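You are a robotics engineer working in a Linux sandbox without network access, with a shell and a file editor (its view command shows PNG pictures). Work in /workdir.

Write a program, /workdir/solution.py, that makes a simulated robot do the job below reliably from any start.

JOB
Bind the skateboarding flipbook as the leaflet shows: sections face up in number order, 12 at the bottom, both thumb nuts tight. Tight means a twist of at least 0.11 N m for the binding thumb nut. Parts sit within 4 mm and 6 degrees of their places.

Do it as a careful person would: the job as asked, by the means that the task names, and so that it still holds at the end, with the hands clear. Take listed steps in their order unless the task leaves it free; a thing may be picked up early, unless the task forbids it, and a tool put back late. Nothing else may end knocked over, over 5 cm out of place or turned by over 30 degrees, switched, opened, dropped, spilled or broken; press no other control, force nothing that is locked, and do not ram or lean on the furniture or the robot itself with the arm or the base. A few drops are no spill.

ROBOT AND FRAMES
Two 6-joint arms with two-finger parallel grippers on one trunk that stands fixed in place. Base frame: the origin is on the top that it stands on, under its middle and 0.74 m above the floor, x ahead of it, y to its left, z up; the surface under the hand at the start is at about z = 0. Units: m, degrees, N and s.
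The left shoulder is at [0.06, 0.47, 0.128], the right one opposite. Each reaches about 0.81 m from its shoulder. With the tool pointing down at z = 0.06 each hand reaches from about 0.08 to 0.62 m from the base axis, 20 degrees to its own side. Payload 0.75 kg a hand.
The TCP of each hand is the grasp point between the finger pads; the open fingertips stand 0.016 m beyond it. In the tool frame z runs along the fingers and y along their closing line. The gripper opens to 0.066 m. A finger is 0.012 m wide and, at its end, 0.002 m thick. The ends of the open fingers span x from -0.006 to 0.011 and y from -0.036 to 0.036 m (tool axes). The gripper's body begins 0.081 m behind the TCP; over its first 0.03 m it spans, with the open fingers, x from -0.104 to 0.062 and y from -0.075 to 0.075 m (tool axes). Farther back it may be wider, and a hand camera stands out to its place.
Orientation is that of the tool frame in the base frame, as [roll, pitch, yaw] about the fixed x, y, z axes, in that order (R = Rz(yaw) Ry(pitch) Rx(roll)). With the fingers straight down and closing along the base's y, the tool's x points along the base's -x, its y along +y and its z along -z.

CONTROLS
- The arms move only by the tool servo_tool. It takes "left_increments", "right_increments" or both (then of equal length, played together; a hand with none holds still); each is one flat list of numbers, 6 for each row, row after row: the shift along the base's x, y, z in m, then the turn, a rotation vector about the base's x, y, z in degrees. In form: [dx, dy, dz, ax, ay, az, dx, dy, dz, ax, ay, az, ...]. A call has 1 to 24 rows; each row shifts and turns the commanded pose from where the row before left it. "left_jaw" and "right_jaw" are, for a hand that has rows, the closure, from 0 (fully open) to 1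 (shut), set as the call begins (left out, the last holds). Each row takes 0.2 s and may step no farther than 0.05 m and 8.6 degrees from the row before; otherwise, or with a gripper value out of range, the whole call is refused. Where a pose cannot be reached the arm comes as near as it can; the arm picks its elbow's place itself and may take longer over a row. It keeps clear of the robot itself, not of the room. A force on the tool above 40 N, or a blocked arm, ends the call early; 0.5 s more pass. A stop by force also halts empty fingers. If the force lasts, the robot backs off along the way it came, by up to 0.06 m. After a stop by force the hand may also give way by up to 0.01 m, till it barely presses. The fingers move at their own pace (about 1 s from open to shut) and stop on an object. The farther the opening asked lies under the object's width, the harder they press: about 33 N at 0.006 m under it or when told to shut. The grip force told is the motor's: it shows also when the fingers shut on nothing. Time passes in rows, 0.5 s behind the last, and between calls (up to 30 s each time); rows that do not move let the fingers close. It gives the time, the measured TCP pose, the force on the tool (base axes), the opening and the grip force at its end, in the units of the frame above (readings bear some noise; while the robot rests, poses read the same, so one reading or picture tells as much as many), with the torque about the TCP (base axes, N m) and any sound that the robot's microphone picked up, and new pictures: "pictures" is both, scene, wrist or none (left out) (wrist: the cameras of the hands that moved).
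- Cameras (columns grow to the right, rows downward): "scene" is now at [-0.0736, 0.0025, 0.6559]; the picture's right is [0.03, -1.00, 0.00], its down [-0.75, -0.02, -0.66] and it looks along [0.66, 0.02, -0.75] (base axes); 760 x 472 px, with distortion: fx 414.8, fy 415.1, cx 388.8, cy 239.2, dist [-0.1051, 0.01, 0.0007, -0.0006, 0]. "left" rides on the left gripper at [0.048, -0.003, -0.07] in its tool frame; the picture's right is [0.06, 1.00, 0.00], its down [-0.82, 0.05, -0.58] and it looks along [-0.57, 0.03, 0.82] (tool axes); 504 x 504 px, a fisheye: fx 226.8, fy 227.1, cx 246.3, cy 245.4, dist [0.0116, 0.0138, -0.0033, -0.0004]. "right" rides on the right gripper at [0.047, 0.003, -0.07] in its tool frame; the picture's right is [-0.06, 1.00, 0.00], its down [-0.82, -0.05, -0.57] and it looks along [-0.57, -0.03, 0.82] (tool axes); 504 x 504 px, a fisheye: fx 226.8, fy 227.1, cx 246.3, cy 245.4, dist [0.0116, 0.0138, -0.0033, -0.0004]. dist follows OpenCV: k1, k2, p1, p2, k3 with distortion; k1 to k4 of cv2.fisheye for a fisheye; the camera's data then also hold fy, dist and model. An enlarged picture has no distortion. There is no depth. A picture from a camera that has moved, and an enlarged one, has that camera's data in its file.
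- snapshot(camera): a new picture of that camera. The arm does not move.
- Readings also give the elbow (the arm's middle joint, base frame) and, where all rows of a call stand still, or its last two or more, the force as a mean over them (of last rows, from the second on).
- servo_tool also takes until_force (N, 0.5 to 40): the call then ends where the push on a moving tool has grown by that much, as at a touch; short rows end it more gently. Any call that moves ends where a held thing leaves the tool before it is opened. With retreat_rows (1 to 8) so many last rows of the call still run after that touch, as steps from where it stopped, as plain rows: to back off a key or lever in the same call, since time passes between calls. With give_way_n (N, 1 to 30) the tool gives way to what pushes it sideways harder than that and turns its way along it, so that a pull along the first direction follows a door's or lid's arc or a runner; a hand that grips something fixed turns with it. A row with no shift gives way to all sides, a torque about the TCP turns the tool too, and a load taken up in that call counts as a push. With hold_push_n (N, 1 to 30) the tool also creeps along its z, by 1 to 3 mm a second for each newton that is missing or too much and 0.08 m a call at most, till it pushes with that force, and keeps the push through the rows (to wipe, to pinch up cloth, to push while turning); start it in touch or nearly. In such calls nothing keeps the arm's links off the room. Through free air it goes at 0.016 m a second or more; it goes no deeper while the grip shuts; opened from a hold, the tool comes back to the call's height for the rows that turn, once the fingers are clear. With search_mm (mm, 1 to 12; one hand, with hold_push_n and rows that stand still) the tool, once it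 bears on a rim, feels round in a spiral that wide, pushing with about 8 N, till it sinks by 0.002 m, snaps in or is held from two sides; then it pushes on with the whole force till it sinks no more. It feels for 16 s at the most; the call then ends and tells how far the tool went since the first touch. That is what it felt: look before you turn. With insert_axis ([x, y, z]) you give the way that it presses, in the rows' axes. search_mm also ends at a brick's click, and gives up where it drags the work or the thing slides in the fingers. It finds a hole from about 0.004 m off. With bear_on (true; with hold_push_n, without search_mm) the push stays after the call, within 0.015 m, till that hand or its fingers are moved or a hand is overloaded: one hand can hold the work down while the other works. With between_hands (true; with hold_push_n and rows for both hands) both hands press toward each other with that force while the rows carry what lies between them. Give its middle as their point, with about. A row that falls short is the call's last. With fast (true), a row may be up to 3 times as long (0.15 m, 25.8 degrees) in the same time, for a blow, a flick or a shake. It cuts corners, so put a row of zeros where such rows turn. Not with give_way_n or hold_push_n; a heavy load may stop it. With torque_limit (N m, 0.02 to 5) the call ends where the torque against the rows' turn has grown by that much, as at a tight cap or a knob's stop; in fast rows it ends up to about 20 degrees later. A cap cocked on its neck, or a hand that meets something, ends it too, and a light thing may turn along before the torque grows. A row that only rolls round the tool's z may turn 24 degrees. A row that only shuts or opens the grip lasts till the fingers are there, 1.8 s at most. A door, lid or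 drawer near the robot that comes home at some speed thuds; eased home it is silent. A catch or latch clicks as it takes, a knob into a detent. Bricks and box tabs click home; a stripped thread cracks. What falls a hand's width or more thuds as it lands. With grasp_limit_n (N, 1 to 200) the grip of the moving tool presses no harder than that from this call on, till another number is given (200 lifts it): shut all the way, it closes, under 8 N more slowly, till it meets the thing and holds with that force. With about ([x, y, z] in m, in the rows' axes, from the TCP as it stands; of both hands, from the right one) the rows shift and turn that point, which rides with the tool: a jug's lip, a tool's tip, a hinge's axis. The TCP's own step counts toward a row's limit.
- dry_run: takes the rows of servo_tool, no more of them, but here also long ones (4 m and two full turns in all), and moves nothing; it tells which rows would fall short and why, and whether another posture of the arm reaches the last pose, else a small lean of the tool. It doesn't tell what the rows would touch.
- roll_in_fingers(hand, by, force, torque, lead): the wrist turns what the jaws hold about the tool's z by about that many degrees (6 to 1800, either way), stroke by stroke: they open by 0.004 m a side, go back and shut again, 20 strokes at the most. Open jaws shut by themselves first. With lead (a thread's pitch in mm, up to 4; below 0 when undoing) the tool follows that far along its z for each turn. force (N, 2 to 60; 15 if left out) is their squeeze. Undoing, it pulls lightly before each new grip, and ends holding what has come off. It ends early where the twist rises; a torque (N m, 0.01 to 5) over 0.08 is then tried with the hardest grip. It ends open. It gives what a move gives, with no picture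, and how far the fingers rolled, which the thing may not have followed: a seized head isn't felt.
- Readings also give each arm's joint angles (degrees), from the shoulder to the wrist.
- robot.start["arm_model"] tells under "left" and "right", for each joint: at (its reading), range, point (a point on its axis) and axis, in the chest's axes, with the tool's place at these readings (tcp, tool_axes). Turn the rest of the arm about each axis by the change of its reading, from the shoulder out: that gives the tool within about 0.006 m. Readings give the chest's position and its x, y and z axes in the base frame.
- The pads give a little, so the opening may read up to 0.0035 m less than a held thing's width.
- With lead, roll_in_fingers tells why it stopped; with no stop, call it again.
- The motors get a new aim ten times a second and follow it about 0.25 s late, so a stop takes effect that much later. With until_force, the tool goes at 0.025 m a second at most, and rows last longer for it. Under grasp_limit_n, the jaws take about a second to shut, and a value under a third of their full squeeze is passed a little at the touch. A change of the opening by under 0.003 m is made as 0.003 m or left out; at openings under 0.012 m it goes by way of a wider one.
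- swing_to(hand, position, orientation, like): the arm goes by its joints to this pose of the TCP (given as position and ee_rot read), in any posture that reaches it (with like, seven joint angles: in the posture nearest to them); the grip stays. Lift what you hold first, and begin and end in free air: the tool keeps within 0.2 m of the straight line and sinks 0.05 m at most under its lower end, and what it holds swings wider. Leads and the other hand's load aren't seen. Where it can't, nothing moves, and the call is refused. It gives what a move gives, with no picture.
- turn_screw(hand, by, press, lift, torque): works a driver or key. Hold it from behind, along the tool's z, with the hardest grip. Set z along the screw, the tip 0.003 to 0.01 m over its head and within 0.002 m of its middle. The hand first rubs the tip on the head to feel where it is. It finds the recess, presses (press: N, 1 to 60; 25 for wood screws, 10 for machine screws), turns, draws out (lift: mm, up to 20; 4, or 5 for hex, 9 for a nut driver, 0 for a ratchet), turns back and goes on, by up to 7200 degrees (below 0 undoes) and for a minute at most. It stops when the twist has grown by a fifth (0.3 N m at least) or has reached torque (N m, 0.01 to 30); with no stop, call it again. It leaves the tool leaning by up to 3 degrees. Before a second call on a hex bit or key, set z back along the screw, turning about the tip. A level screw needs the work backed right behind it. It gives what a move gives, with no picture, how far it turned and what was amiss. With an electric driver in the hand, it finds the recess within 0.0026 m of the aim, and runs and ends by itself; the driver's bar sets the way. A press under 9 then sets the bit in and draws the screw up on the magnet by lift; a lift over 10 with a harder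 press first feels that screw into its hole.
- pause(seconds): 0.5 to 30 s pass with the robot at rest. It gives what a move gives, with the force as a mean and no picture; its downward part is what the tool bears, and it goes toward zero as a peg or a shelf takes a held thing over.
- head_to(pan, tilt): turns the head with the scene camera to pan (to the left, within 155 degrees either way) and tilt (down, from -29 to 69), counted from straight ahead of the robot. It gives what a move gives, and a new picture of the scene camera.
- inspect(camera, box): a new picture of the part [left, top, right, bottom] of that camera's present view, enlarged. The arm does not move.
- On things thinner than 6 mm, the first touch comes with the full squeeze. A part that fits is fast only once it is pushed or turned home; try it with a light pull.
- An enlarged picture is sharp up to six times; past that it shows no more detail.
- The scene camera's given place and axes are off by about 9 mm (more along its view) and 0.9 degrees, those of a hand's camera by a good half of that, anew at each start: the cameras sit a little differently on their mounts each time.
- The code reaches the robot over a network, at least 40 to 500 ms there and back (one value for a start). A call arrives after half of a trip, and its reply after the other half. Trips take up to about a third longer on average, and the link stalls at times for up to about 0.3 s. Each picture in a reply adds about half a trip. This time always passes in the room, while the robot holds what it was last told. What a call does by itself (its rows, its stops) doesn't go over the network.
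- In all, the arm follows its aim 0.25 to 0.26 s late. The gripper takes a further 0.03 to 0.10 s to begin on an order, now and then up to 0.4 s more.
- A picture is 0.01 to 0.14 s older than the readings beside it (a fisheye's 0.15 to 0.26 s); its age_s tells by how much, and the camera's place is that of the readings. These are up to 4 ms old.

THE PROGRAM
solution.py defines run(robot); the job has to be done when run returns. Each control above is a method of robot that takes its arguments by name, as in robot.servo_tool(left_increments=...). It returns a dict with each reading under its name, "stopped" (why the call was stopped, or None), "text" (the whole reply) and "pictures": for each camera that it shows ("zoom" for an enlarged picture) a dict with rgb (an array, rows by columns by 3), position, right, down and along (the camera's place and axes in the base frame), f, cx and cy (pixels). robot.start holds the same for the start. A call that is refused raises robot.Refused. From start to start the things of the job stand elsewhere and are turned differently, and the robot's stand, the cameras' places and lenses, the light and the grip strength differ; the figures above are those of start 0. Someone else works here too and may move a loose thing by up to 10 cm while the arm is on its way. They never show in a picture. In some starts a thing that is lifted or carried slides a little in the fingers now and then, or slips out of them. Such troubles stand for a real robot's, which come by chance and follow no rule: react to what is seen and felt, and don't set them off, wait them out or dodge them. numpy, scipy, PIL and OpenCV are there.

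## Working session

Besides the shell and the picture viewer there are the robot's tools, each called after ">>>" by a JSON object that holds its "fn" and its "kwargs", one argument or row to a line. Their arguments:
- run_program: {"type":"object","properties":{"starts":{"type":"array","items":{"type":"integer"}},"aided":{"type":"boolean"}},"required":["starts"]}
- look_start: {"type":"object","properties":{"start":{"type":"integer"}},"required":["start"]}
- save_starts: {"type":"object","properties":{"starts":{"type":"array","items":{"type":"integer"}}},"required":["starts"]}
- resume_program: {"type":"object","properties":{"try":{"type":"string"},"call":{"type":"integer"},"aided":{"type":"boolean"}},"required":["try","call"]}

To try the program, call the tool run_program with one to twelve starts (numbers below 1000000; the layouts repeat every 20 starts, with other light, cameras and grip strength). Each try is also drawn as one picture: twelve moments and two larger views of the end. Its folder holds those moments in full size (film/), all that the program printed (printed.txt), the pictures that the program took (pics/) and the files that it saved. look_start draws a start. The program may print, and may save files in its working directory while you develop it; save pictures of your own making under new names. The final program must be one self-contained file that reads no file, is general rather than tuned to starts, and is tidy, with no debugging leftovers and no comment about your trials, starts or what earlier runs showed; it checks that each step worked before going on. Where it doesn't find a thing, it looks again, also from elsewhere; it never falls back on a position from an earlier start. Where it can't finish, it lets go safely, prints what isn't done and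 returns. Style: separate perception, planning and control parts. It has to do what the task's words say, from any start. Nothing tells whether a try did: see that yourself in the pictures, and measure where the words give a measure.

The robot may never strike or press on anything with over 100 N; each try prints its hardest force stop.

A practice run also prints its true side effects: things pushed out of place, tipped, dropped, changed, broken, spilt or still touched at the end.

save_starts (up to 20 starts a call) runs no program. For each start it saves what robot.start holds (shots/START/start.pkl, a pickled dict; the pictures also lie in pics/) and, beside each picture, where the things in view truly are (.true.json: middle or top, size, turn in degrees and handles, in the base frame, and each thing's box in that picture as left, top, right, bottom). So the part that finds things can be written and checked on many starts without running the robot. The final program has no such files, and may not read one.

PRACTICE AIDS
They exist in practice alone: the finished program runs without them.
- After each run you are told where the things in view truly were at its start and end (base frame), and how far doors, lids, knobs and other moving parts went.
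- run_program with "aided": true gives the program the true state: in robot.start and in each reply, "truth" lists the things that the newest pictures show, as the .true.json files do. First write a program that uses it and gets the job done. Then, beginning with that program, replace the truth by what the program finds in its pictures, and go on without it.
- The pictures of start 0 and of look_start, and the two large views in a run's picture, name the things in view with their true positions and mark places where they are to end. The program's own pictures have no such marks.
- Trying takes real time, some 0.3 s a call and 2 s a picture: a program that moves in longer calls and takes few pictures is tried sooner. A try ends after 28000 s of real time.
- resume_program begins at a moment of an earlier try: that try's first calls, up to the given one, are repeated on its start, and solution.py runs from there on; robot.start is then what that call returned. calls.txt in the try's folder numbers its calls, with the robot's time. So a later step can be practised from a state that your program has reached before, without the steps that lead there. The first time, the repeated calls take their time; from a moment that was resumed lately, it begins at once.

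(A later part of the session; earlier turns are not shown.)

View /workdir/runs/047_start662004/film.png

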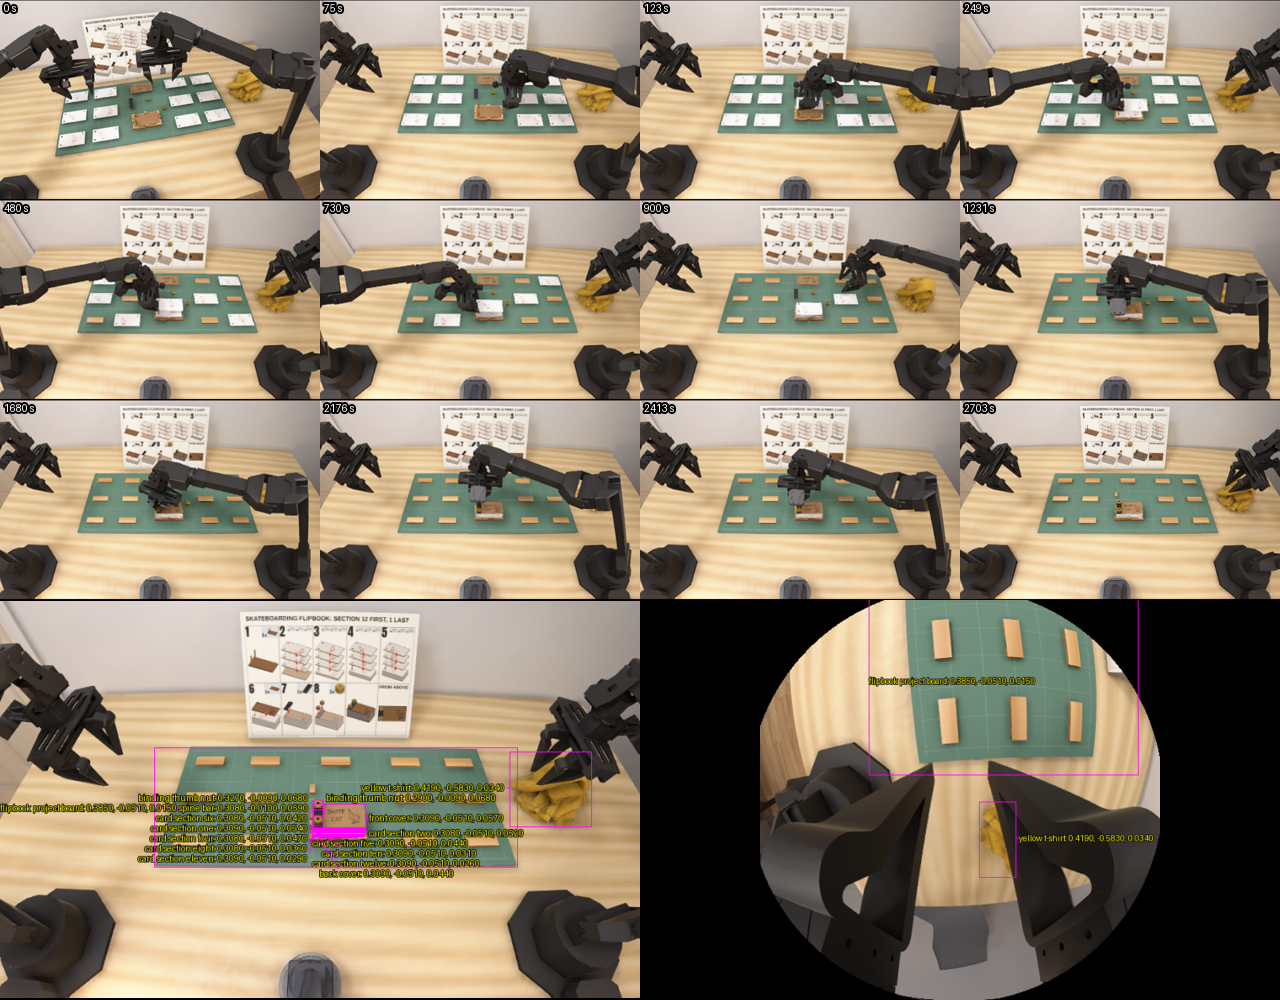

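>>> {"fn": "run_program", "kwargs": {
  "starts": [120381,231462,342543,453626,564707,675788,786869,897950,908031,135774,246857,357938]
}}

```text
start 120381: the program ran to its end; ended at 1997 s after 1424 calls; force stops 0; side effects: none; picture: runs/048_start120381/film.png
truly, at the start (base frame, m): card section one middle [0.385, -0.22, 0.018], turned -90.0 degrees; card section two middle [0.275, 0.12, 0.018], turned -90.0 degrees; card section three middle [0.495, -0.355, 0.018], turned -90.0 degrees; card section four middle [0.385, 0.255, 0.018], turned -90.0 degrees; card section five middle [0.495, 0.255, 0.018], turned -90.0 degrees; card section six middle [0.275, -0.355, 0.018], turned -90.0 degrees; card section seven middle [0.275, 0.255, 0.018], turned -90.0 degrees; card section eight middle [0.495, -0.22, 0.018], turned -90.0 degrees; card section nine middle [0.385, 0.12, 0.018], turned -90.0 degrees; card section ten middle [0.495, 0.12, 0.018], turned -90.0 degrees; card section eleven middle [0.275, -0.22, 0.018], turned -90.0 degrees; card section twelve middle [0.385, -0.355, 0.018], turned -90.0 degrees; front cover middle [0.495, -0.05, 0.018], turned -90.0 degrees; spine bar middle [0.41, 0.005, 0.019], turned -90.0 degrees; binding thumb nut middle [0.387, -0.041, 0.016], turned 140.0 degrees; binding thumb nut middle [0.37, -0.137, 0.016], turned 107.0 degrees
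truly, at the end (base frame, m): card section one middle [0.31, -0.05, 0.054], turned -90.0 degrees; card section two middle [0.309, -0.051, 0.052], turned -90.0 degrees; card section three middle [0.309, -0.05, 0.049], turned -90.0 degrees; card section four middle [0.309, -0.05, 0.047], turned -90.0 degrees; card section five middle [0.309, -0.051, 0.044], turned -89.0 degrees; card section six middle [0.309, -0.05, 0.042], turned -90.0 degrees; card section seven middle [0.309, -0.05, 0.039], turned -90.0 degrees; card section eight middle [0.309, -0.051, 0.036], turned -90.0 degrees; card section nine middle [0.309, -0.05, 0.034], turned -90.0 degrees; card section ten middle [0.31, -0.05, 0.031], turned -90.0 degrees; card section eleven middle [0.31, -0.051, 0.029], turned -90.0 degrees; card section twelve middle [0.309, -0.051, 0.026], turned -90.0 degrees; front cover middle [0.309, -0.051, 0.057], turned -90.0 degrees; spine bar middle [0.309, -0.009, 0.06], turned -90.0 degrees; binding thumb nut middle [0.291, -0.008, 0.068], turned 170.0 degrees; binding thumb nut middle [0.328, -0.009, 0.068], turned 134.0 degrees

start 231462: the program ran to its end; ended at 2001 s after 1504 calls; force stops 0; side effects: none; picture: runs/048_start231462/film.png
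truly, at the start (base frame, m): card section one middle [0.385, -0.17, 0.018], turned -90.0 degrees; card section two middle [0.275, 0.17, 0.018], turned -90.0 degrees; card section three middle [0.495, -0.305, 0.018], turned -90.0 degrees; card section four middle [0.385, 0.305, 0.018], turned -90.0 degrees; card section five middle [0.495, 0.305, 0.018], turned -90.0 degrees; card section six middle [0.275, -0.305, 0.018], turned -90.0 degrees; card section seven middle [0.275, 0.305, 0.018], turned -90.0 degrees; card section eight middle [0.495, -0.17, 0.018], turned -90.0 degrees; card section nine middle [0.385, 0.17, 0.018], turned -90.0 degrees; card section ten middle [0.495, 0.17, 0.018], turned -90.0 degrees; card section eleven middle [0.275, -0.17, 0.018], turned -90.0 degrees; card section twelve middle [0.385, -0.305, 0.018], turned -90.0 degrees; front cover middle [0.495, 0.0, 0.018], turned -90.0 degrees; spine bar middle [0.41, 0.055, 0.019], turned -90.0 degrees; binding thumb nut middle [0.378, 0.017, 0.016], turned 120.0 degrees; binding thumb nut middle [0.372, -0.022, 0.016], turned 47.0 degrees
truly, at the end (base frame, m): card section one middle [0.308, 0.001, 0.054], turned -90.0 degrees; card section three middle [0.309, 0.001, 0.049], turned -90.0 degrees; card section four middle [0.31, 0.001, 0.047], turned -89.0 degrees; card section five middle [0.31, 0.001, 0.044], turned -89.0 degrees; card section six middle [0.309, 0.001, 0.042], turned -90.0 degrees; card section eight middle [0.309, 0.001, 0.036], turned -90.0 degrees; card section nine middle [0.31, 0.001, 0.034], turned -89.0 degrees; card section ten middle [0.31, 0.001, 0.031], turned -89.0 degrees; card section eleven middle [0.31, 0.001, 0.029], turned -89.0 degrees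; card section twelve middle [0.31, 0.001, 0.026], turned -90.0 degrees; front cover middle [0.309, 0.001, 0.057], turned -89.0 degrees; spine bar middle [0.309, 0.043, 0.06], turned -89.0 degrees; binding thumb nut middle [0.291, 0.043, 0.068], turned 155.0 degrees; binding thumb nut middle [0.328, 0.043, 0.068], turned 51.0 degrees; yellow t-shirt middle [0.419, -0.533, 0.034], its own corners (two of the hem, then the upper outer ends) [[0.488, -0.533, 0.002], [0.431, -0.533, 0.001], [0.39, -0.439, 0.001], [0.478, -0.615, 0.005]], the middle of its top edge [0.328, -0.528, 0.002], 21% lying open; back cover middle [0.309, 0.001, 0.044], turned -90.0 degrees

start 342543: the program ran to its end; ended at 1946 s after 1420 calls; force stops 0; side effects: none; picture: runs/048_start342543/film.png
truly, at the start (base frame, m): card section one middle [0.385, -0.22, 0.018], turned -90.0 degrees; card section two middle [0.275, 0.12, 0.018], turned -90.0 degrees; card section three middle [0.495, -0.355, 0.018], turned -90.0 degrees; card section four middle [0.385, 0.255, 0.018], turned -90.0 degrees; card section five middle [0.495, 0.255, 0.018], turned -90.0 degrees; card section six middle [0.275, -0.355, 0.018], turned -90.0 degrees; card section seven middle [0.275, 0.255, 0.018], turned -90.0 degrees; card section eight middle [0.495, -0.22, 0.018], turned -90.0 degrees; card section nine middle [0.385, 0.12, 0.018], turned -90.0 degrees; card section ten middle [0.495, 0.12, 0.018], turned -90.0 degrees; card section eleven middle [0.275, -0.22, 0.018], turned -90.0 degrees; card section twelve middle [0.385, -0.355, 0.018], turned -90.0 degrees; front cover middle [0.495, -0.05, 0.018], turned -90.0 degrees; spine bar middle [0.41, 0.005, 0.019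], turned -90.0 degrees; binding thumb nut middle [0.41, -0.055, 0.016], turned -90.0 degrees; binding thumb nut middle [0.366, -0.075, 0.016], turned -30.0 degrees
truly, at the end (base frame, m): card section one middle [0.31, -0.05, 0.054], turned -91.0 degrees; card section two middle [0.31, -0.05, 0.052], turned -91.0 degrees; card section three middle [0.31, -0.05, 0.049], turned -91.0 degrees; card section four middle [0.31, -0.05, 0.047], turned -91.0 degrees; card section five middle [0.31, -0.049, 0.044], turned -91.0 degrees; card section six middle [0.31, -0.05, 0.042], turned -91.0 degrees; card section seven middle [0.31, -0.049, 0.039], turned -91.0 degrees; card section eight middle [0.309, -0.049, 0.036], turned -91.0 degrees; card section ten middle [0.31, -0.049, 0.031], turned -91.0 degrees; card section eleven middle [0.31, -0.049, 0.029], turned -91.0 degrees; card section twelve middle [0.31, -0.049, 0.026], turned -91.0 degrees; front cover middle [0.31, -0.05, 0.057], turned -91.0 degrees; spine bar middle [0.31, -0.008, 0.06], turned -91.0 degrees; binding thumb nut middle [0.292, -0.007, 0.068], turned -77.0 degrees; binding thumb nut middle [0.329, -0.007, 0.068], turned 4.0 degrees; yellow t-shirt middle [0.419, -0.583, 0.034], its own corners (two of the hem, then the upper outer ends) [[0.488, -0.583, 0.002], [0.431, -0.583, 0.001], [0.391, -0.489, 0.001], [0.478, -0.665, 0.005]], the middle of its top edge [0.328, -0.578, 0.002], 21% lying open

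start 453626: the program ran to its end; ended at 1946 s after 1383 calls; force stops 0; side effects: none; picture: runs/048_start453626/film.png
truly, at the start (base frame, m): card section one middle [0.385, -0.22, 0.018], turned -90.0 degrees; card section two middle [0.275, 0.12, 0.018], turned -90.0 degrees; card section three middle [0.495, -0.355, 0.018], turned -90.0 degrees; card section four middle [0.385, 0.255, 0.018], turned -90.0 degrees; card section five middle [0.495, 0.255, 0.018], turned -90.0 degrees; card section six middle [0.275, -0.355, 0.018], turned -90.0 degrees; card section seven middle [0.275, 0.255, 0.018], turned -90.0 degrees; card section eight middle [0.495, -0.22, 0.018], turned -90.0 degrees; card section nine middle [0.385, 0.12, 0.018], turned -90.0 degrees; card section ten middle [0.495, 0.12, 0.018], turned -90.0 degrees; card section eleven middle [0.275, -0.22, 0.018], turned -90.0 degrees; card section twelve middle [0.385, -0.355, 0.018], turned -90.0 degrees; front cover middle [0.495, -0.05, 0.018], turned -90.0 degrees; spine bar middle [0.41, 0.005, 0.019], turned -90.0 degrees; binding thumb nut middle [0.375, -0.028, 0.016], turned 16.0 degrees; binding thumb nut middle [0.333, -0.172, 0.016], turned -166.0 degrees
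truly, at the end (base frame, m): card section one middle [0.309, -0.051, 0.054], turned -91.0 degrees; card section two middle [0.31, -0.05, 0.052], turned -90.0 degrees; card section three middle [0.31, -0.051, 0.049], turned -90.0 degrees; card section four middle [0.311, -0.05, 0.047], turned -89.0 degrees; card section five middle [0.31, -0.05, 0.044], turned -89.0 degrees; card section six middle [0.309, -0.051, 0.042], turned -90.0 degrees; card section seven middle [0.31, -0.051, 0.039], turned -90.0 degrees; card section eight middle [0.309, -0.05, 0.036], turned -91.0 degrees; card section ten middle [0.31, -0.051, 0.031], turned -90.0 degrees; card section eleven middle [0.31, -0.051, 0.029], turned -90.0 degrees; card section twelve middle [0.31, -0.051, 0.026], turned -91.0 degrees; front cover middle [0.309, -0.051, 0.057], turned -91.0 degrees; spine bar middle [0.309, -0.009, 0.06], turned -90.0 degrees; binding thumb nut middle [0.292, -0.008, 0.068], turned 36.0 degrees; binding thumb nut middle [0.329, -0.008, 0.068], turned -136.0 degrees; yellow t-shirt middle [0.419, -0.583, 0.034], its own corners (two of the hem, then the upper outer ends) [[0.488, -0.583, 0.002], [0.431, -0.583, 0.001], [0.39, -0.489, 0.001], [0.478, -0.665, 0.005]], the middle of its top edge [0.328, -0.578, 0.002], 21% lying open

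start 564707: the program ran to its end; ended at 2186 s after 1489 calls; force stops 0; side effects: none; picture: runs/048_start564707/film.png
truly, at the start (base frame, m): card section one middle [0.285, -0.17, 0.018], turned -90.0 degrees; card section two middle [0.175, 0.17, 0.018], turned -90.0 degrees; card section three middle [0.395, -0.305, 0.018], turned -90.0 degrees; card section four middle [0.285, 0.305, 0.018], turned -90.0 degrees; card section five middle [0.395, 0.305, 0.018], turned -90.0 degrees; card section six middle [0.175, -0.305, 0.018], turned -90.0 degrees; card section seven middle [0.175, 0.305, 0.018], turned -90.0 degrees; card section eight middle [0.395, -0.17, 0.018], turned -90.0 degrees; card section nine middle [0.285, 0.17, 0.018], turned -90.0 degrees; card section ten middle [0.395, 0.17, 0.018], turned -90.0 degrees; card section eleven middle [0.175, -0.17, 0.018], turned -90.0 degrees; card section twelve middle [0.285, -0.305, 0.018], turned -90.0 degrees; front cover middle [0.395, 0.0, 0.018], turned -90.0 degrees; spine bar middle [0.31, 0.055, 0.019], turned -90.0 degrees; binding thumb nut middle [0.294, 0.019, 0.016], turned 139.0 degrees; binding thumb nut middle [0.332, -0.047, 0.016], turned 137.0 degrees
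truly, at the end (base frame, m): card section one middle [0.209, 0.0, 0.054], turned -90.0 degrees; card section two middle [0.209, 0.001, 0.052], turned -91.0 degrees; card section three middle [0.209, 0.001, 0.049], turned -91.0 degrees; card section four middle [0.21, 0.001, 0.047], turned -90.0 degrees; card section five middle [0.21, 0.001, 0.044], turned -90.0 degrees; card section six middle [0.209, 0.001, 0.042], turned -90.0 degrees; card section eight middle [0.21, 0.001, 0.036], turned -89.0 degrees; card section ten middle [0.211, 0.001, 0.031], turned -89.0 degrees; card section eleven middle [0.209, 0.001, 0.029], turned -90.0 degrees; card section twelve middle [0.21, 0.001, 0.026], turned -90.0 degrees; front cover middle [0.209, 0.0, 0.057], turned -90.0 degrees; spine bar middle [0.209, 0.042, 0.06], turned -90.0 degrees; binding thumb nut middle [0.228, 0.043, 0.068], turned 152.0 degrees; binding thumb nut middle [0.191, 0.043, 0.068], turned 166.0 degrees; yellow t-shirt middle [0.319, -0.533, 0.034], its own corners (two of the hem, then the upper outer ends) [[0.388, -0.533, 0.002], [0.331, -0.533, 0.001], [0.29, -0.439, 0.001], [0.378, -0.615, 0.005]], the middle of its top edge [0.228, -0.528, 0.002], 21% lying open; back cover middle [0.21, 0.001, 0.044], turned -90.0 degrees

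start 675788: the program ran to its end; ended at 2073 s after 1526 calls; force stops 0; side effects: none; picture: runs/048_start675788/film.png
truly, at the start (base frame, m): card section one middle [0.335, -0.17, 0.018], turned -90.0 degrees; card section two middle [0.225, 0.17, 0.018], turned -90.0 degrees; card section three middle [0.445, -0.305, 0.018], turned -90.0 degrees; card section four middle [0.335, 0.305, 0.018], turned -90.0 degrees; card section five middle [0.445, 0.305, 0.018], turned -90.0 degrees; card section six middle [0.225, -0.305, 0.018], turned -90.0 degrees; card section seven middle [0.225, 0.305, 0.018], turned -90.0 degrees; card section eight middle [0.445, -0.17, 0.018], turned -90.0 degrees; card section nine middle [0.335, 0.17, 0.018], turned -90.0 degrees; card section ten middle [0.445, 0.17, 0.018], turned -90.0 degrees; card section eleven middle [0.225, -0.17, 0.018], turned -90.0 degrees; card section twelve middle [0.335, -0.305, 0.018], turned -90.0 degrees; front cover middle [0.445, 0.0, 0.018], turned -90.0 degrees; spine bar middle [0.36, 0.055, 0.019], turned -90.0 degrees; binding thumb nut middle [0.345, -0.066, 0.016], turned -140.0 degrees; binding thumb nut middle [0.277, -0.087, 0.016], turned -57.0 degrees
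truly, at the end (base frame, m): card section one middle [0.259, 0.0, 0.054], turned -91.0 degrees; card section two middle [0.26, 0.0, 0.052], turned -91.0 degrees; card section three middle [0.259, 0.0, 0.049], turned -91.0 degrees; card section five middle [0.26, 0.0, 0.044], turned -90.0 degrees; card section six middle [0.259, 0.0, 0.042], turned -91.0 degrees; card section eight middle [0.259, 0.0, 0.036], turned -91.0 degrees; card section nine middle [0.26, 0.0, 0.034], turned -90.0 degrees; card section eleven middle [0.259, 0.0, 0.029], turned -91.0 degrees; card section twelve middle [0.26, 0.0, 0.026], turned -91.0 degrees; front cover middle [0.259, 0.0, 0.057], turned -91.0 degrees; spine bar middle [0.26, 0.042, 0.06], turned -90.0 degrees; binding thumb nut middle [0.242, 0.042, 0.068], turned -123.0 degrees; binding thumb nut middle [0.279, 0.042, 0.068], turned -40.0 degrees; yellow t-shirt middle [0.369, -0.533, 0.034], its own corners (two of the hem, then the upper outer ends) [[0.438, -0.533, 0.002], [0.381, -0.533, 0.001], [0.34, -0.439, 0.001], [0.428, -0.615, 0.005]], the middle of its top edge [0.278, -0.528, 0.002], 21% lying open; back cover middle [0.26, 0.0, 0.044], turned -91.0 degrees; flipbook project board middle [0.335, 0.0, 0.015], turned -90.0 degrees

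start 786869: the program ran to its end; ended at 2252 s after 1683 calls; force stops 0; side effects: none; picture: runs/048_start786869/film.png
truly, at the start (base frame, m): card section one middle [0.385, -0.22, 0.018], turned -90.0 degrees; card section two middle [0.275, 0.12, 0.018], turned -90.0 degrees; card section three middle [0.495, -0.355, 0.018], turned -90.0 degrees; card section four middle [0.385, 0.255, 0.018], turned -90.0 degrees; card section five middle [0.495, 0.255, 0.018], turned -90.0 degrees; card section six middle [0.275, -0.355, 0.018], turned -90.0 degrees; card section seven middle [0.275, 0.255, 0.018], turned -90.0 degrees; card section eight middle [0.495, -0.22, 0.018], turned -90.0 degrees; card section nine middle [0.385, 0.12, 0.018], turned -90.0 degrees; card section ten middle [0.495, 0.12, 0.018], turned -90.0 degrees; card section eleven middle [0.275, -0.22, 0.018], turned -90.0 degrees; card section twelve middle [0.385, -0.355, 0.018], turned -90.0 degrees; front cover middle [0.495, -0.05, 0.018], turned -90.0 degrees; spine bar middle [0.41, 0.005, 0.019], turned -90.0 degrees; binding thumb nut middle [0.386, -0.033, 0.016], turned -79.0 degrees; binding thumb nut middle [0.439, -0.156, 0.016], turned -127.0 degrees
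truly, at the end (base frame, m): card section one middle [0.31, -0.05, 0.054], turned -90.0 degrees; card section two middle [0.31, -0.05, 0.052], turned -90.0 degrees; card section three middle [0.309, -0.05, 0.049], turned -90.0 degrees; card section four middle [0.309, -0.05, 0.047], turned -90.0 degrees; card section five middle [0.309, -0.05, 0.044], turned -90.0 degrees; card section six middle [0.309, -0.05, 0.042], turned -90.0 degrees; card section seven middle [0.309, -0.05, 0.039], turned -90.0 degrees; card section eight middle [0.309, -0.05, 0.036], turned -90.0 degrees; card section nine middle [0.309, -0.05, 0.034], turned -90.0 degrees; card section ten middle [0.309, -0.05, 0.031], turned -90.0 degrees; card section eleven middle [0.31, -0.05, 0.029], turned -89.0 degrees; card section twelve middle [0.31, -0.05, 0.026], turned -90.0 degrees; front cover middle [0.309, -0.05, 0.057], turned -90.0 degrees; spine bar middle [0.31, -0.008, 0.06], turned -90.0 degrees; binding thumb nut middle [0.328, -0.008, 0.068], turned -48.0 degrees; binding thumb nut middle [0.291, -0.008, 0.068], turned -119.0 degrees

start 897950: the program ran to its end; ended at 2203 s after 1531 calls; force stops 0; side effects: none; picture: runs/048_start897950/film.png
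truly, at the start (base frame, m): card section one middle [0.385, -0.22, 0.018], turned -90.0 degrees; card section two middle [0.275, 0.12, 0.018], turned -90.0 degrees; card section three middle [0.495, -0.355, 0.018], turned -90.0 degrees; card section four middle [0.385, 0.255, 0.018], turned -90.0 degrees; card section five middle [0.495, 0.255, 0.018], turned -90.0 degrees; card section six middle [0.275, -0.355, 0.018], turned -90.0 degrees; card section seven middle [0.275, 0.255, 0.018], turned -90.0 degrees; card section eight middle [0.495, -0.22, 0.018], turned -90.0 degrees; card section nine middle [0.385, 0.12, 0.018], turned -90.0 degrees; card section ten middle [0.495, 0.12, 0.018], turned -90.0 degrees; card section eleven middle [0.275, -0.22, 0.018], turned -90.0 degrees; card section twelve middle [0.385, -0.355, 0.018], turned -90.0 degrees; front cover middle [0.495, -0.05, 0.018], turned -90.0 degrees; spine bar middle [0.41, 0.005, 0.019], turned -90.0 degrees; binding thumb nut middle [0.379, -0.062, 0.016], turned 142.0 degrees; binding thumb nut middle [0.438, -0.201, 0.016], turned 171.0 degrees
truly, at the end (base frame, m): card section one middle [0.309, -0.049, 0.054], turned -90.0 degrees; card section two middle [0.31, -0.049, 0.052], turned -90.0 degrees; card section three middle [0.309, -0.049, 0.049], turned -91.0 degrees; card section five middle [0.309, -0.049, 0.044], turned -91.0 degrees; card section eight middle [0.309, -0.049, 0.036], turned -91.0 degrees; card section nine middle [0.31, -0.049, 0.034], turned -90.0 degrees; card section ten middle [0.31, -0.049, 0.031], turned -90.0 degrees; card section eleven middle [0.31, -0.049, 0.029], turned -90.0 degrees; card section twelve middle [0.309, -0.049, 0.026], turned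 -91.0 degrees; front cover middle [0.309, -0.049, 0.057], turned -90.0 degrees; spine bar middle [0.309, -0.007, 0.06], turned -90.0 degrees; binding thumb nut middle [0.328, -0.007, 0.068], turned 144.0 degrees; binding thumb nut middle [0.291, -0.007, 0.068], turned -171.0 degrees; yellow t-shirt middle [0.419, -0.583, 0.034], its own corners (two of the hem, then the upper outer ends) [[0.488, -0.583, 0.002], [0.431, -0.583, 0.001], [0.391, -0.489, 0.001], [0.478, -0.665, 0.005]], the middle of its top edge [0.328, -0.578, 0.002], 21% lying open; back cover middle [0.31, -0.049, 0.044], turned -90.0 degrees; flipbook project board middle [0.385, -0.049, 0.015], turned -90.0 degrees

start 908031: the program ran to its end; ended at 2093 s after 1553 calls; force stops 0; side effects: none; picture: runs/048_start908031/film.png
truly, at the start (base frame, m): card section one middle [0.385, -0.22, 0.018], turned -90.0 degrees; card section two middle [0.275, 0.12, 0.018], turned -90.0 degrees; card section three middle [0.495, -0.355, 0.018], turned -90.0 degrees; card section four middle [0.385, 0.255, 0.018], turned -90.0 degrees; card section five middle [0.495, 0.255, 0.018], turned -90.0 degrees; card section six middle [0.275, -0.355, 0.018], turned -90.0 degrees; card section seven middle [0.275, 0.255, 0.018], turned -90.0 degrees; card section eight middle [0.495, -0.22, 0.018], turned -90.0 degrees; card section nine middle [0.385, 0.12, 0.018], turned -90.0 degrees; card section ten middle [0.495, 0.12, 0.018], turned -90.0 degrees; card section eleven middle [0.275, -0.22, 0.018], turned -90.0 degrees; card section twelve middle [0.385, -0.355, 0.018], turned -90.0 degrees; front cover middle [0.495, -0.05, 0.018], turned -90.0 degrees; spine bar middle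 [0.41, 0.005, 0.019], turned -90.0 degrees; binding thumb nut middle [0.441, -0.068, 0.016], turned 37.0 degrees; binding thumb nut middle [0.368, -0.09, 0.016], turned -162.0 degrees
truly, at the end (base frame, m): card section one middle [0.309, -0.052, 0.054], turned -90.0 degrees; card section two middle [0.308, -0.052, 0.052], turned -90.0 degrees; card section three middle [0.308, -0.052, 0.049], turned -90.0 degrees; card section four middle [0.309, -0.052, 0.047], turned -90.0 degrees; card section five middle [0.308, -0.051, 0.044], turned -91.0 degrees; card section six middle [0.308, -0.051, 0.042], turned -91.0 degrees; card section eight middle [0.308, -0.051, 0.036], turned -91.0 degrees; card section ten middle [0.308, -0.051, 0.031], turned -91.0 degrees; card section twelve middle [0.309, -0.051, 0.026], turned -91.0 degrees; front cover middle [0.309, -0.052, 0.057], turned -90.0 degrees; spine bar middle [0.308, -0.01, 0.06], turned -90.0 degrees; binding thumb nut middle [0.29, -0.009, 0.068], turned 53.0 degrees; binding thumb nut middle [0.327, -0.009, 0.068], turned -144.0 degrees; yellow t-shirt middle [0.419, -0.583, 0.034], its own corners (two of the hem, then the upper outer ends) [[0.488, -0.583, 0.002], [0.431, -0.583, 0.001], [0.391, -0.489, 0.001], [0.478, -0.665, 0.005]], the middle of its top edge [0.328, -0.578, 0.002], 21% lying open; back cover middle [0.309, -0.051, 0.044], turned -90.0 degrees; flipbook project board middle [0.384, -0.051, 0.015], turned -90.0 degrees

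start 135774: the program ran to its end; ended at 2041 s after 1376 calls; force stops 0; side effects: none; picture: runs/048_start135774/film.png
truly, at the start (base frame, m): card section one middle [0.285, -0.17, 0.018], turned -90.0 degrees; card section two middle [0.175, 0.17, 0.018], turned -90.0 degrees; card section three middle [0.395, -0.305, 0.018], turned -90.0 degrees; card section four middle [0.285, 0.305, 0.018], turned -90.0 degrees; card section five middle [0.395, 0.305, 0.018], turned -90.0 degrees; card section six middle [0.175, -0.305, 0.018], turned -90.0 degrees; card section seven middle [0.175, 0.305, 0.018], turned -90.0 degrees; card section eight middle [0.395, -0.17, 0.018], turned -90.0 degrees; card section nine middle [0.285, 0.17, 0.018], turned -90.0 degrees; card section ten middle [0.395, 0.17, 0.018], turned -90.0 degrees; card section eleven middle [0.175, -0.17, 0.018], turned -90.0 degrees; card section twelve middle [0.285, -0.305, 0.018], turned -90.0 degrees; front cover middle [0.395, 0.0, 0.018], turned -90.0 degrees; spine bar middle [0.31, 0.055, 0.019], turned -90.0 degrees; binding thumb nut middle [0.294, 0.011, 0.016], turned 142.0 degrees; binding thumb nut middle [0.286, -0.037, 0.016], turned 50.0 degrees
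truly, at the end (base frame, m): card section one middle [0.209, 0.001, 0.054], turned -92.0 degrees; card section two middle [0.209, 0.001, 0.052], turned -91.0 degrees; card section three middle [0.209, 0.001, 0.049], turned -92.0 degrees; card section five middle [0.209, 0.001, 0.044], turned -91.0 degrees; card section six middle [0.209, 0.001, 0.042], turned -91.0 degrees; card section seven middle [0.209, 0.001, 0.039], turned -91.0 degrees; card section eight middle [0.209, 0.001, 0.036], turned -91.0 degrees; card section nine middle [0.21, 0.001, 0.034], turned -90.0 degrees; card section eleven middle [0.21, 0.001, 0.029], turned -91.0 degrees; card section twelve middle [0.21, 0.001, 0.026], turned -91.0 degrees; front cover middle [0.21, 0.0, 0.057], turned -90.0 degrees; spine bar middle [0.21, 0.042, 0.059], turned -90.0 degrees; binding thumb nut middle [0.192, 0.043, 0.068], turned 150.0 degrees; binding thumb nut middle [0.229, 0.042, 0.068], turned 64.0 degrees; yellow t-shirt middle [0.319, -0.533, 0.034], its own corners (two of the hem, then the upper outer ends) [[0.388, -0.533, 0.002], [0.331, -0.533, 0.001], [0.291, -0.439, 0.001], [0.378, -0.615, 0.005]], the middle of its top edge [0.228, -0.528, 0.002], 21% lying open; back cover middle [0.21, 0.001, 0.044], turned -91.0 degrees

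start 246857: the program ran to its end; ended at 2166 s after 1509 calls; force stops 0; side effects: none; picture: runs/048_start246857/film.png
truly, at the start (base frame, m): card section one middle [0.385, -0.12, 0.018], turned -90.0 degrees; card section two middle [0.275, 0.22, 0.018], turned -90.0 degrees; card section three middle [0.495, -0.255, 0.018], turned -90.0 degrees; card section four middle [0.385, 0.355, 0.018], turned -90.0 degrees; card section five middle [0.495, 0.355, 0.018], turned -90.0 degrees; card section six middle [0.275, -0.255, 0.018], turned -90.0 degrees; card section seven middle [0.275, 0.355, 0.018], turned -90.0 degrees; card section eight middle [0.495, -0.12, 0.018], turned -90.0 degrees; card section nine middle [0.385, 0.22, 0.018], turned -90.0 degrees; card section ten middle [0.495, 0.22, 0.018], turned -90.0 degrees; card section eleven middle [0.275, -0.12, 0.018], turned -90.0 degrees; card section twelve middle [0.385, -0.255, 0.018], turned -90.0 degrees; front cover middle [0.495, 0.05, 0.018], turned -90.0 degrees; spine bar middle [0.41, 0.105, 0.019], turned -90.0 degrees; binding thumb nut middle [0.431, 0.064, 0.016], turned 132.0 degrees; binding thumb nut middle [0.43, 0.006, 0.016], turned 16.0 degrees
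truly, at the end (base frame, m): card section one middle [0.309, 0.051, 0.054], turned -90.0 degrees; card section two middle [0.309, 0.051, 0.052], turned -89.0 degrees; card section three middle [0.308, 0.051, 0.049], turned -90.0 degrees; card section four middle [0.309, 0.051, 0.047], turned -90.0 degrees; card section five middle [0.309, 0.051, 0.044], turned -90.0 degrees; card section six middle [0.309, 0.051, 0.042], turned -90.0 degrees; card section seven middle [0.309, 0.051, 0.039], turned -90.0 degrees; card section eight middle [0.309, 0.051, 0.036], turned -90.0 degrees; card section nine middle [0.309, 0.051, 0.034], turned -90.0 degrees; card section ten middle [0.309, 0.051, 0.031], turned -90.0 degrees; card section eleven middle [0.309, 0.051, 0.029], turned -90.0 degrees; card section twelve middle [0.31, 0.051, 0.026], turned -90.0 degrees; front cover middle [0.309, 0.051, 0.057], turned -90.0 degrees; spine bar middle [0.308, 0.092, 0.059], turned -90.0 degrees; binding thumb nut middle [0.291, 0.093, 0.068], turned 128.0 degrees; binding thumb nut middle [0.328, 0.093, 0.068], turned 23.0 degrees

start 357938: the program ran to its end; ended at 2024 s after 1467 calls; force stops 0; side effects: none; picture: runs/048_start357938/film.png
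truly, at the start (base frame, m): card section one middle [0.385, -0.27, 0.018], turned -90.0 degrees; card section two middle [0.275, 0.07, 0.018], turned -90.0 degrees; card section three middle [0.495, -0.405, 0.018], turned -90.0 degrees; card section four middle [0.385, 0.205, 0.018], turned -90.0 degrees; card section five middle [0.495, 0.205, 0.018], turned -90.0 degrees; card section six middle [0.275, -0.405, 0.018], turned -90.0 degrees; card section seven middle [0.275, 0.205, 0.018], turned -90.0 degrees; card section eight middle [0.495, -0.27, 0.018], turned -90.0 degrees; card section nine middle [0.385, 0.07, 0.018], turned -90.0 degrees; card section ten middle [0.495, 0.07, 0.018], turned -90.0 degrees; card section eleven middle [0.275, -0.27, 0.018], turned -90.0 degrees; card section twelve middle [0.385, -0.405, 0.018], turned -90.0 degrees; front cover middle [0.495, -0.1, 0.018], turned -90.0 degrees; spine bar middle [0.41, -0.045, 0.019], turned -90.0 degrees; binding thumb nut middle [0.415, -0.129, 0.016], turned -134.0 degrees; binding thumb nut middle [0.365, -0.18, 0.016], turned -34.0 degrees
truly, at the end (base frame, m): card section one middle [0.309, -0.101, 0.054], turned -89.0 degrees; card section two middle [0.309, -0.101, 0.052], turned -89.0 degrees; card section three middle [0.309, -0.101, 0.049], turned -89.0 degrees; card section four middle [0.31, -0.101, 0.047], turned -89.0 degrees; card section five middle [0.309, -0.102, 0.044], turned -90.0 degrees; card section six middle [0.308, -0.101, 0.042], turned -90.0 degrees; card section seven middle [0.309, -0.101, 0.039], turned -89.0 degrees; card section eight middle [0.308, -0.101, 0.036], turned -91.0 degrees; card section nine middle [0.309, -0.101, 0.034], turned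 -89.0 degrees; card section ten middle [0.31, -0.101, 0.031], turned -89.0 degrees; card section eleven middle [0.309, -0.101, 0.029], turned -91.0 degrees; card section twelve middle [0.309, -0.101, 0.026], turned -91.0 degrees; front cover middle [0.309, -0.102, 0.057], turned -90.0 degrees; spine bar middle [0.308, -0.06, 0.06], turned -90.0 degrees; binding thumb nut middle [0.29, -0.059, 0.068], turned -122.0 degrees; binding thumb nut middle [0.327, -0.059, 0.068], turned -21.0 degrees
```

```bash
cd /workdir && cmp solution.py old/final_047.py && echo "solution.py is the tested file"; for d in runs/048_*; do echo "$d printed: [$(cat $d/printed.txt)] last call: $(tail -1 $d/calls.txt)"; done
```

```text
solution.py is the tested file
runs/048_start120381 printed: [] last call: 1424 1997.0 s servo_tool
runs/048_start135774 printed: [] last call: 1376 2040.9 s servo_tool
runs/048_start231462 printed: [] last call: 1504 2001.1 s servo_tool
runs/048_start246857 printed: [] last call: 1509 2166.2 s servo_tool
runs/048_start342543 printed: [] last call: 1420 1945.9 s servo_tool
runs/048_start357938 printed: [] last call: 1467 2023.6 s servo_tool
runs/048_start453626 printed: [] last call: 1383 1945.7 s servo_tool
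runs/048_start564707 printed: [] last call: 1489 2185.5 s servo_tool
runs/048_start675788 printed: [] last call: 1526 2073.1 s servo_tool
runs/048_start786869 printed: [] last call: 1683 2252.1 s servo_tool
runs/048_start897950 printed: [] last call: 1531 2203.2 s servo_tool
runs/048_start908031 printed: [] last call: 1553 2092.6 s servo_tool
```

```bash
cd /workdir && cmp solution.py old/final_047.py && echo "solution.py is the tested file"; grep -n -i -E "open\(|pickle|truth|log\(|keep\(|# dev|watch\.|fault\(" solution.py | cut -c1-120; grep -n "^import\|^from" solution.py; grep -c "print(" solution.py; python -c "
from PIL import Image, ImageDraw
import glob
ds=sorted(glob.glob('runs/047_*'))+sorted(glob.glob('runs/048_*'))
W,H=456,283
im=Image.new('RGB',(W*4,H*5))
for i,d in enumerate(ds):
    p=Image.open(sorted(glob.glob(d+'/film/*.png'))[-1]).convert('RGB').resize((W,H),Image.LANCZOS)
    ImageDraw.Draw(p).text((5,5),d.split('start')[1],fill=(255,0,0))
    im.paste(p,((i%4)*W,(i//4)*H))
im.save('/tmp/ends.png')
"
```

```text
solution.py is the tested file
546:    falls, logs = profiles[:, :-8] - profiles[:, 8:], np.log(profiles + 20)
601:    logs = np.log(cv2.GaussianBlur(camera.rgb, (0, 0), 1.0) + 20)
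634:    shade = np.log(cv2.GaussianBlur(camera.rgb[..., 1], (0, 0), 1.5) + 10)
884:    logs = np.log(rgb + 10)
9:from contextlib import suppress
10:from itertools import combinations, product
12:import cv2
13:import numpy as np
14:from scipy.ndimage import map_coordinates
15:from scipy.optimize import least_squares, linear_sum_assignment, nnls
16:from scipy.spatial.transform import Rotation
5
```

View /tmp/ends.png

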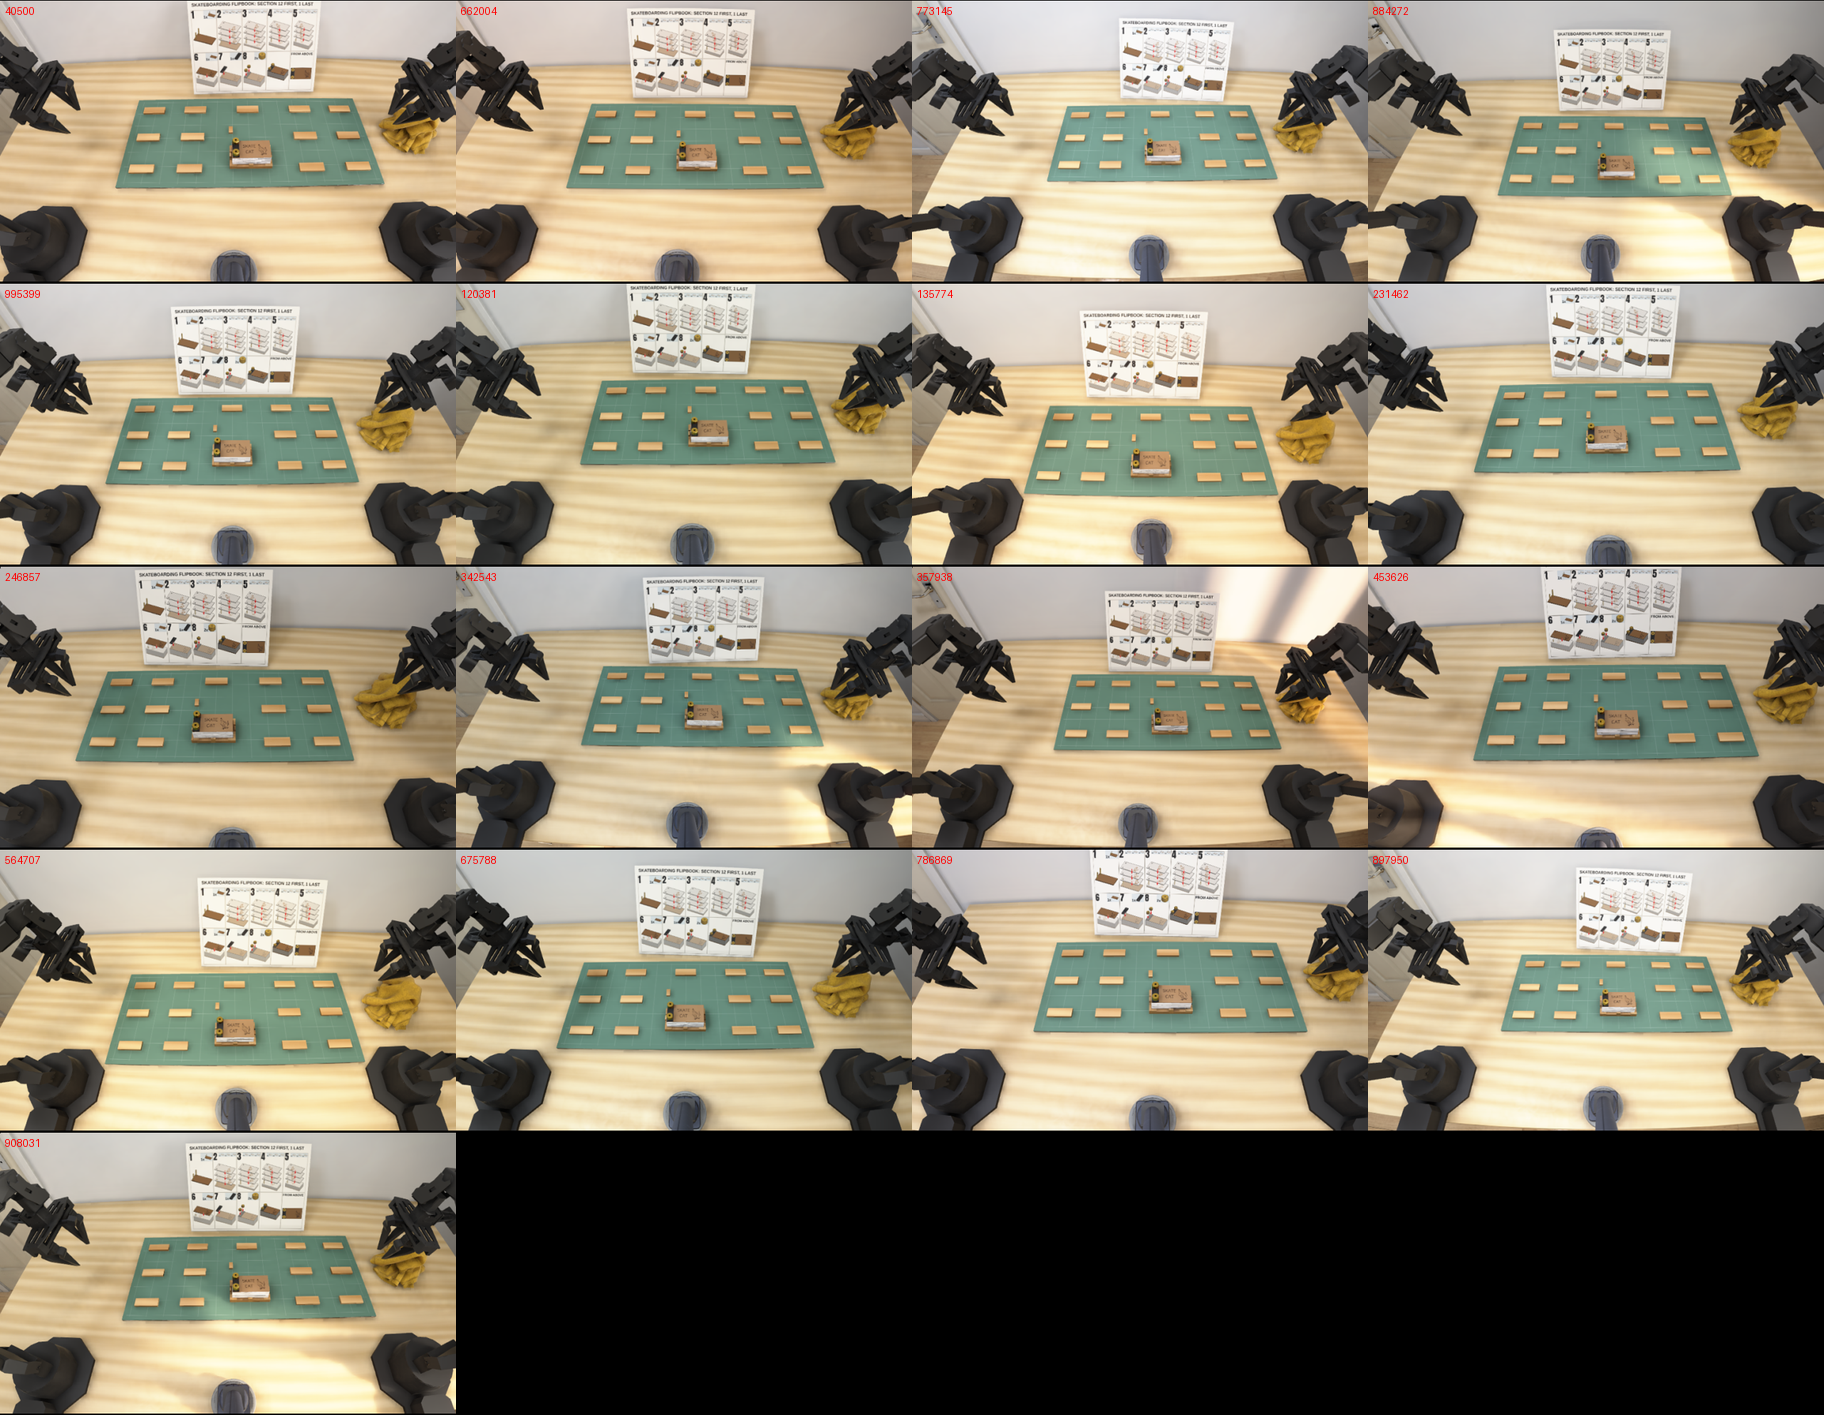

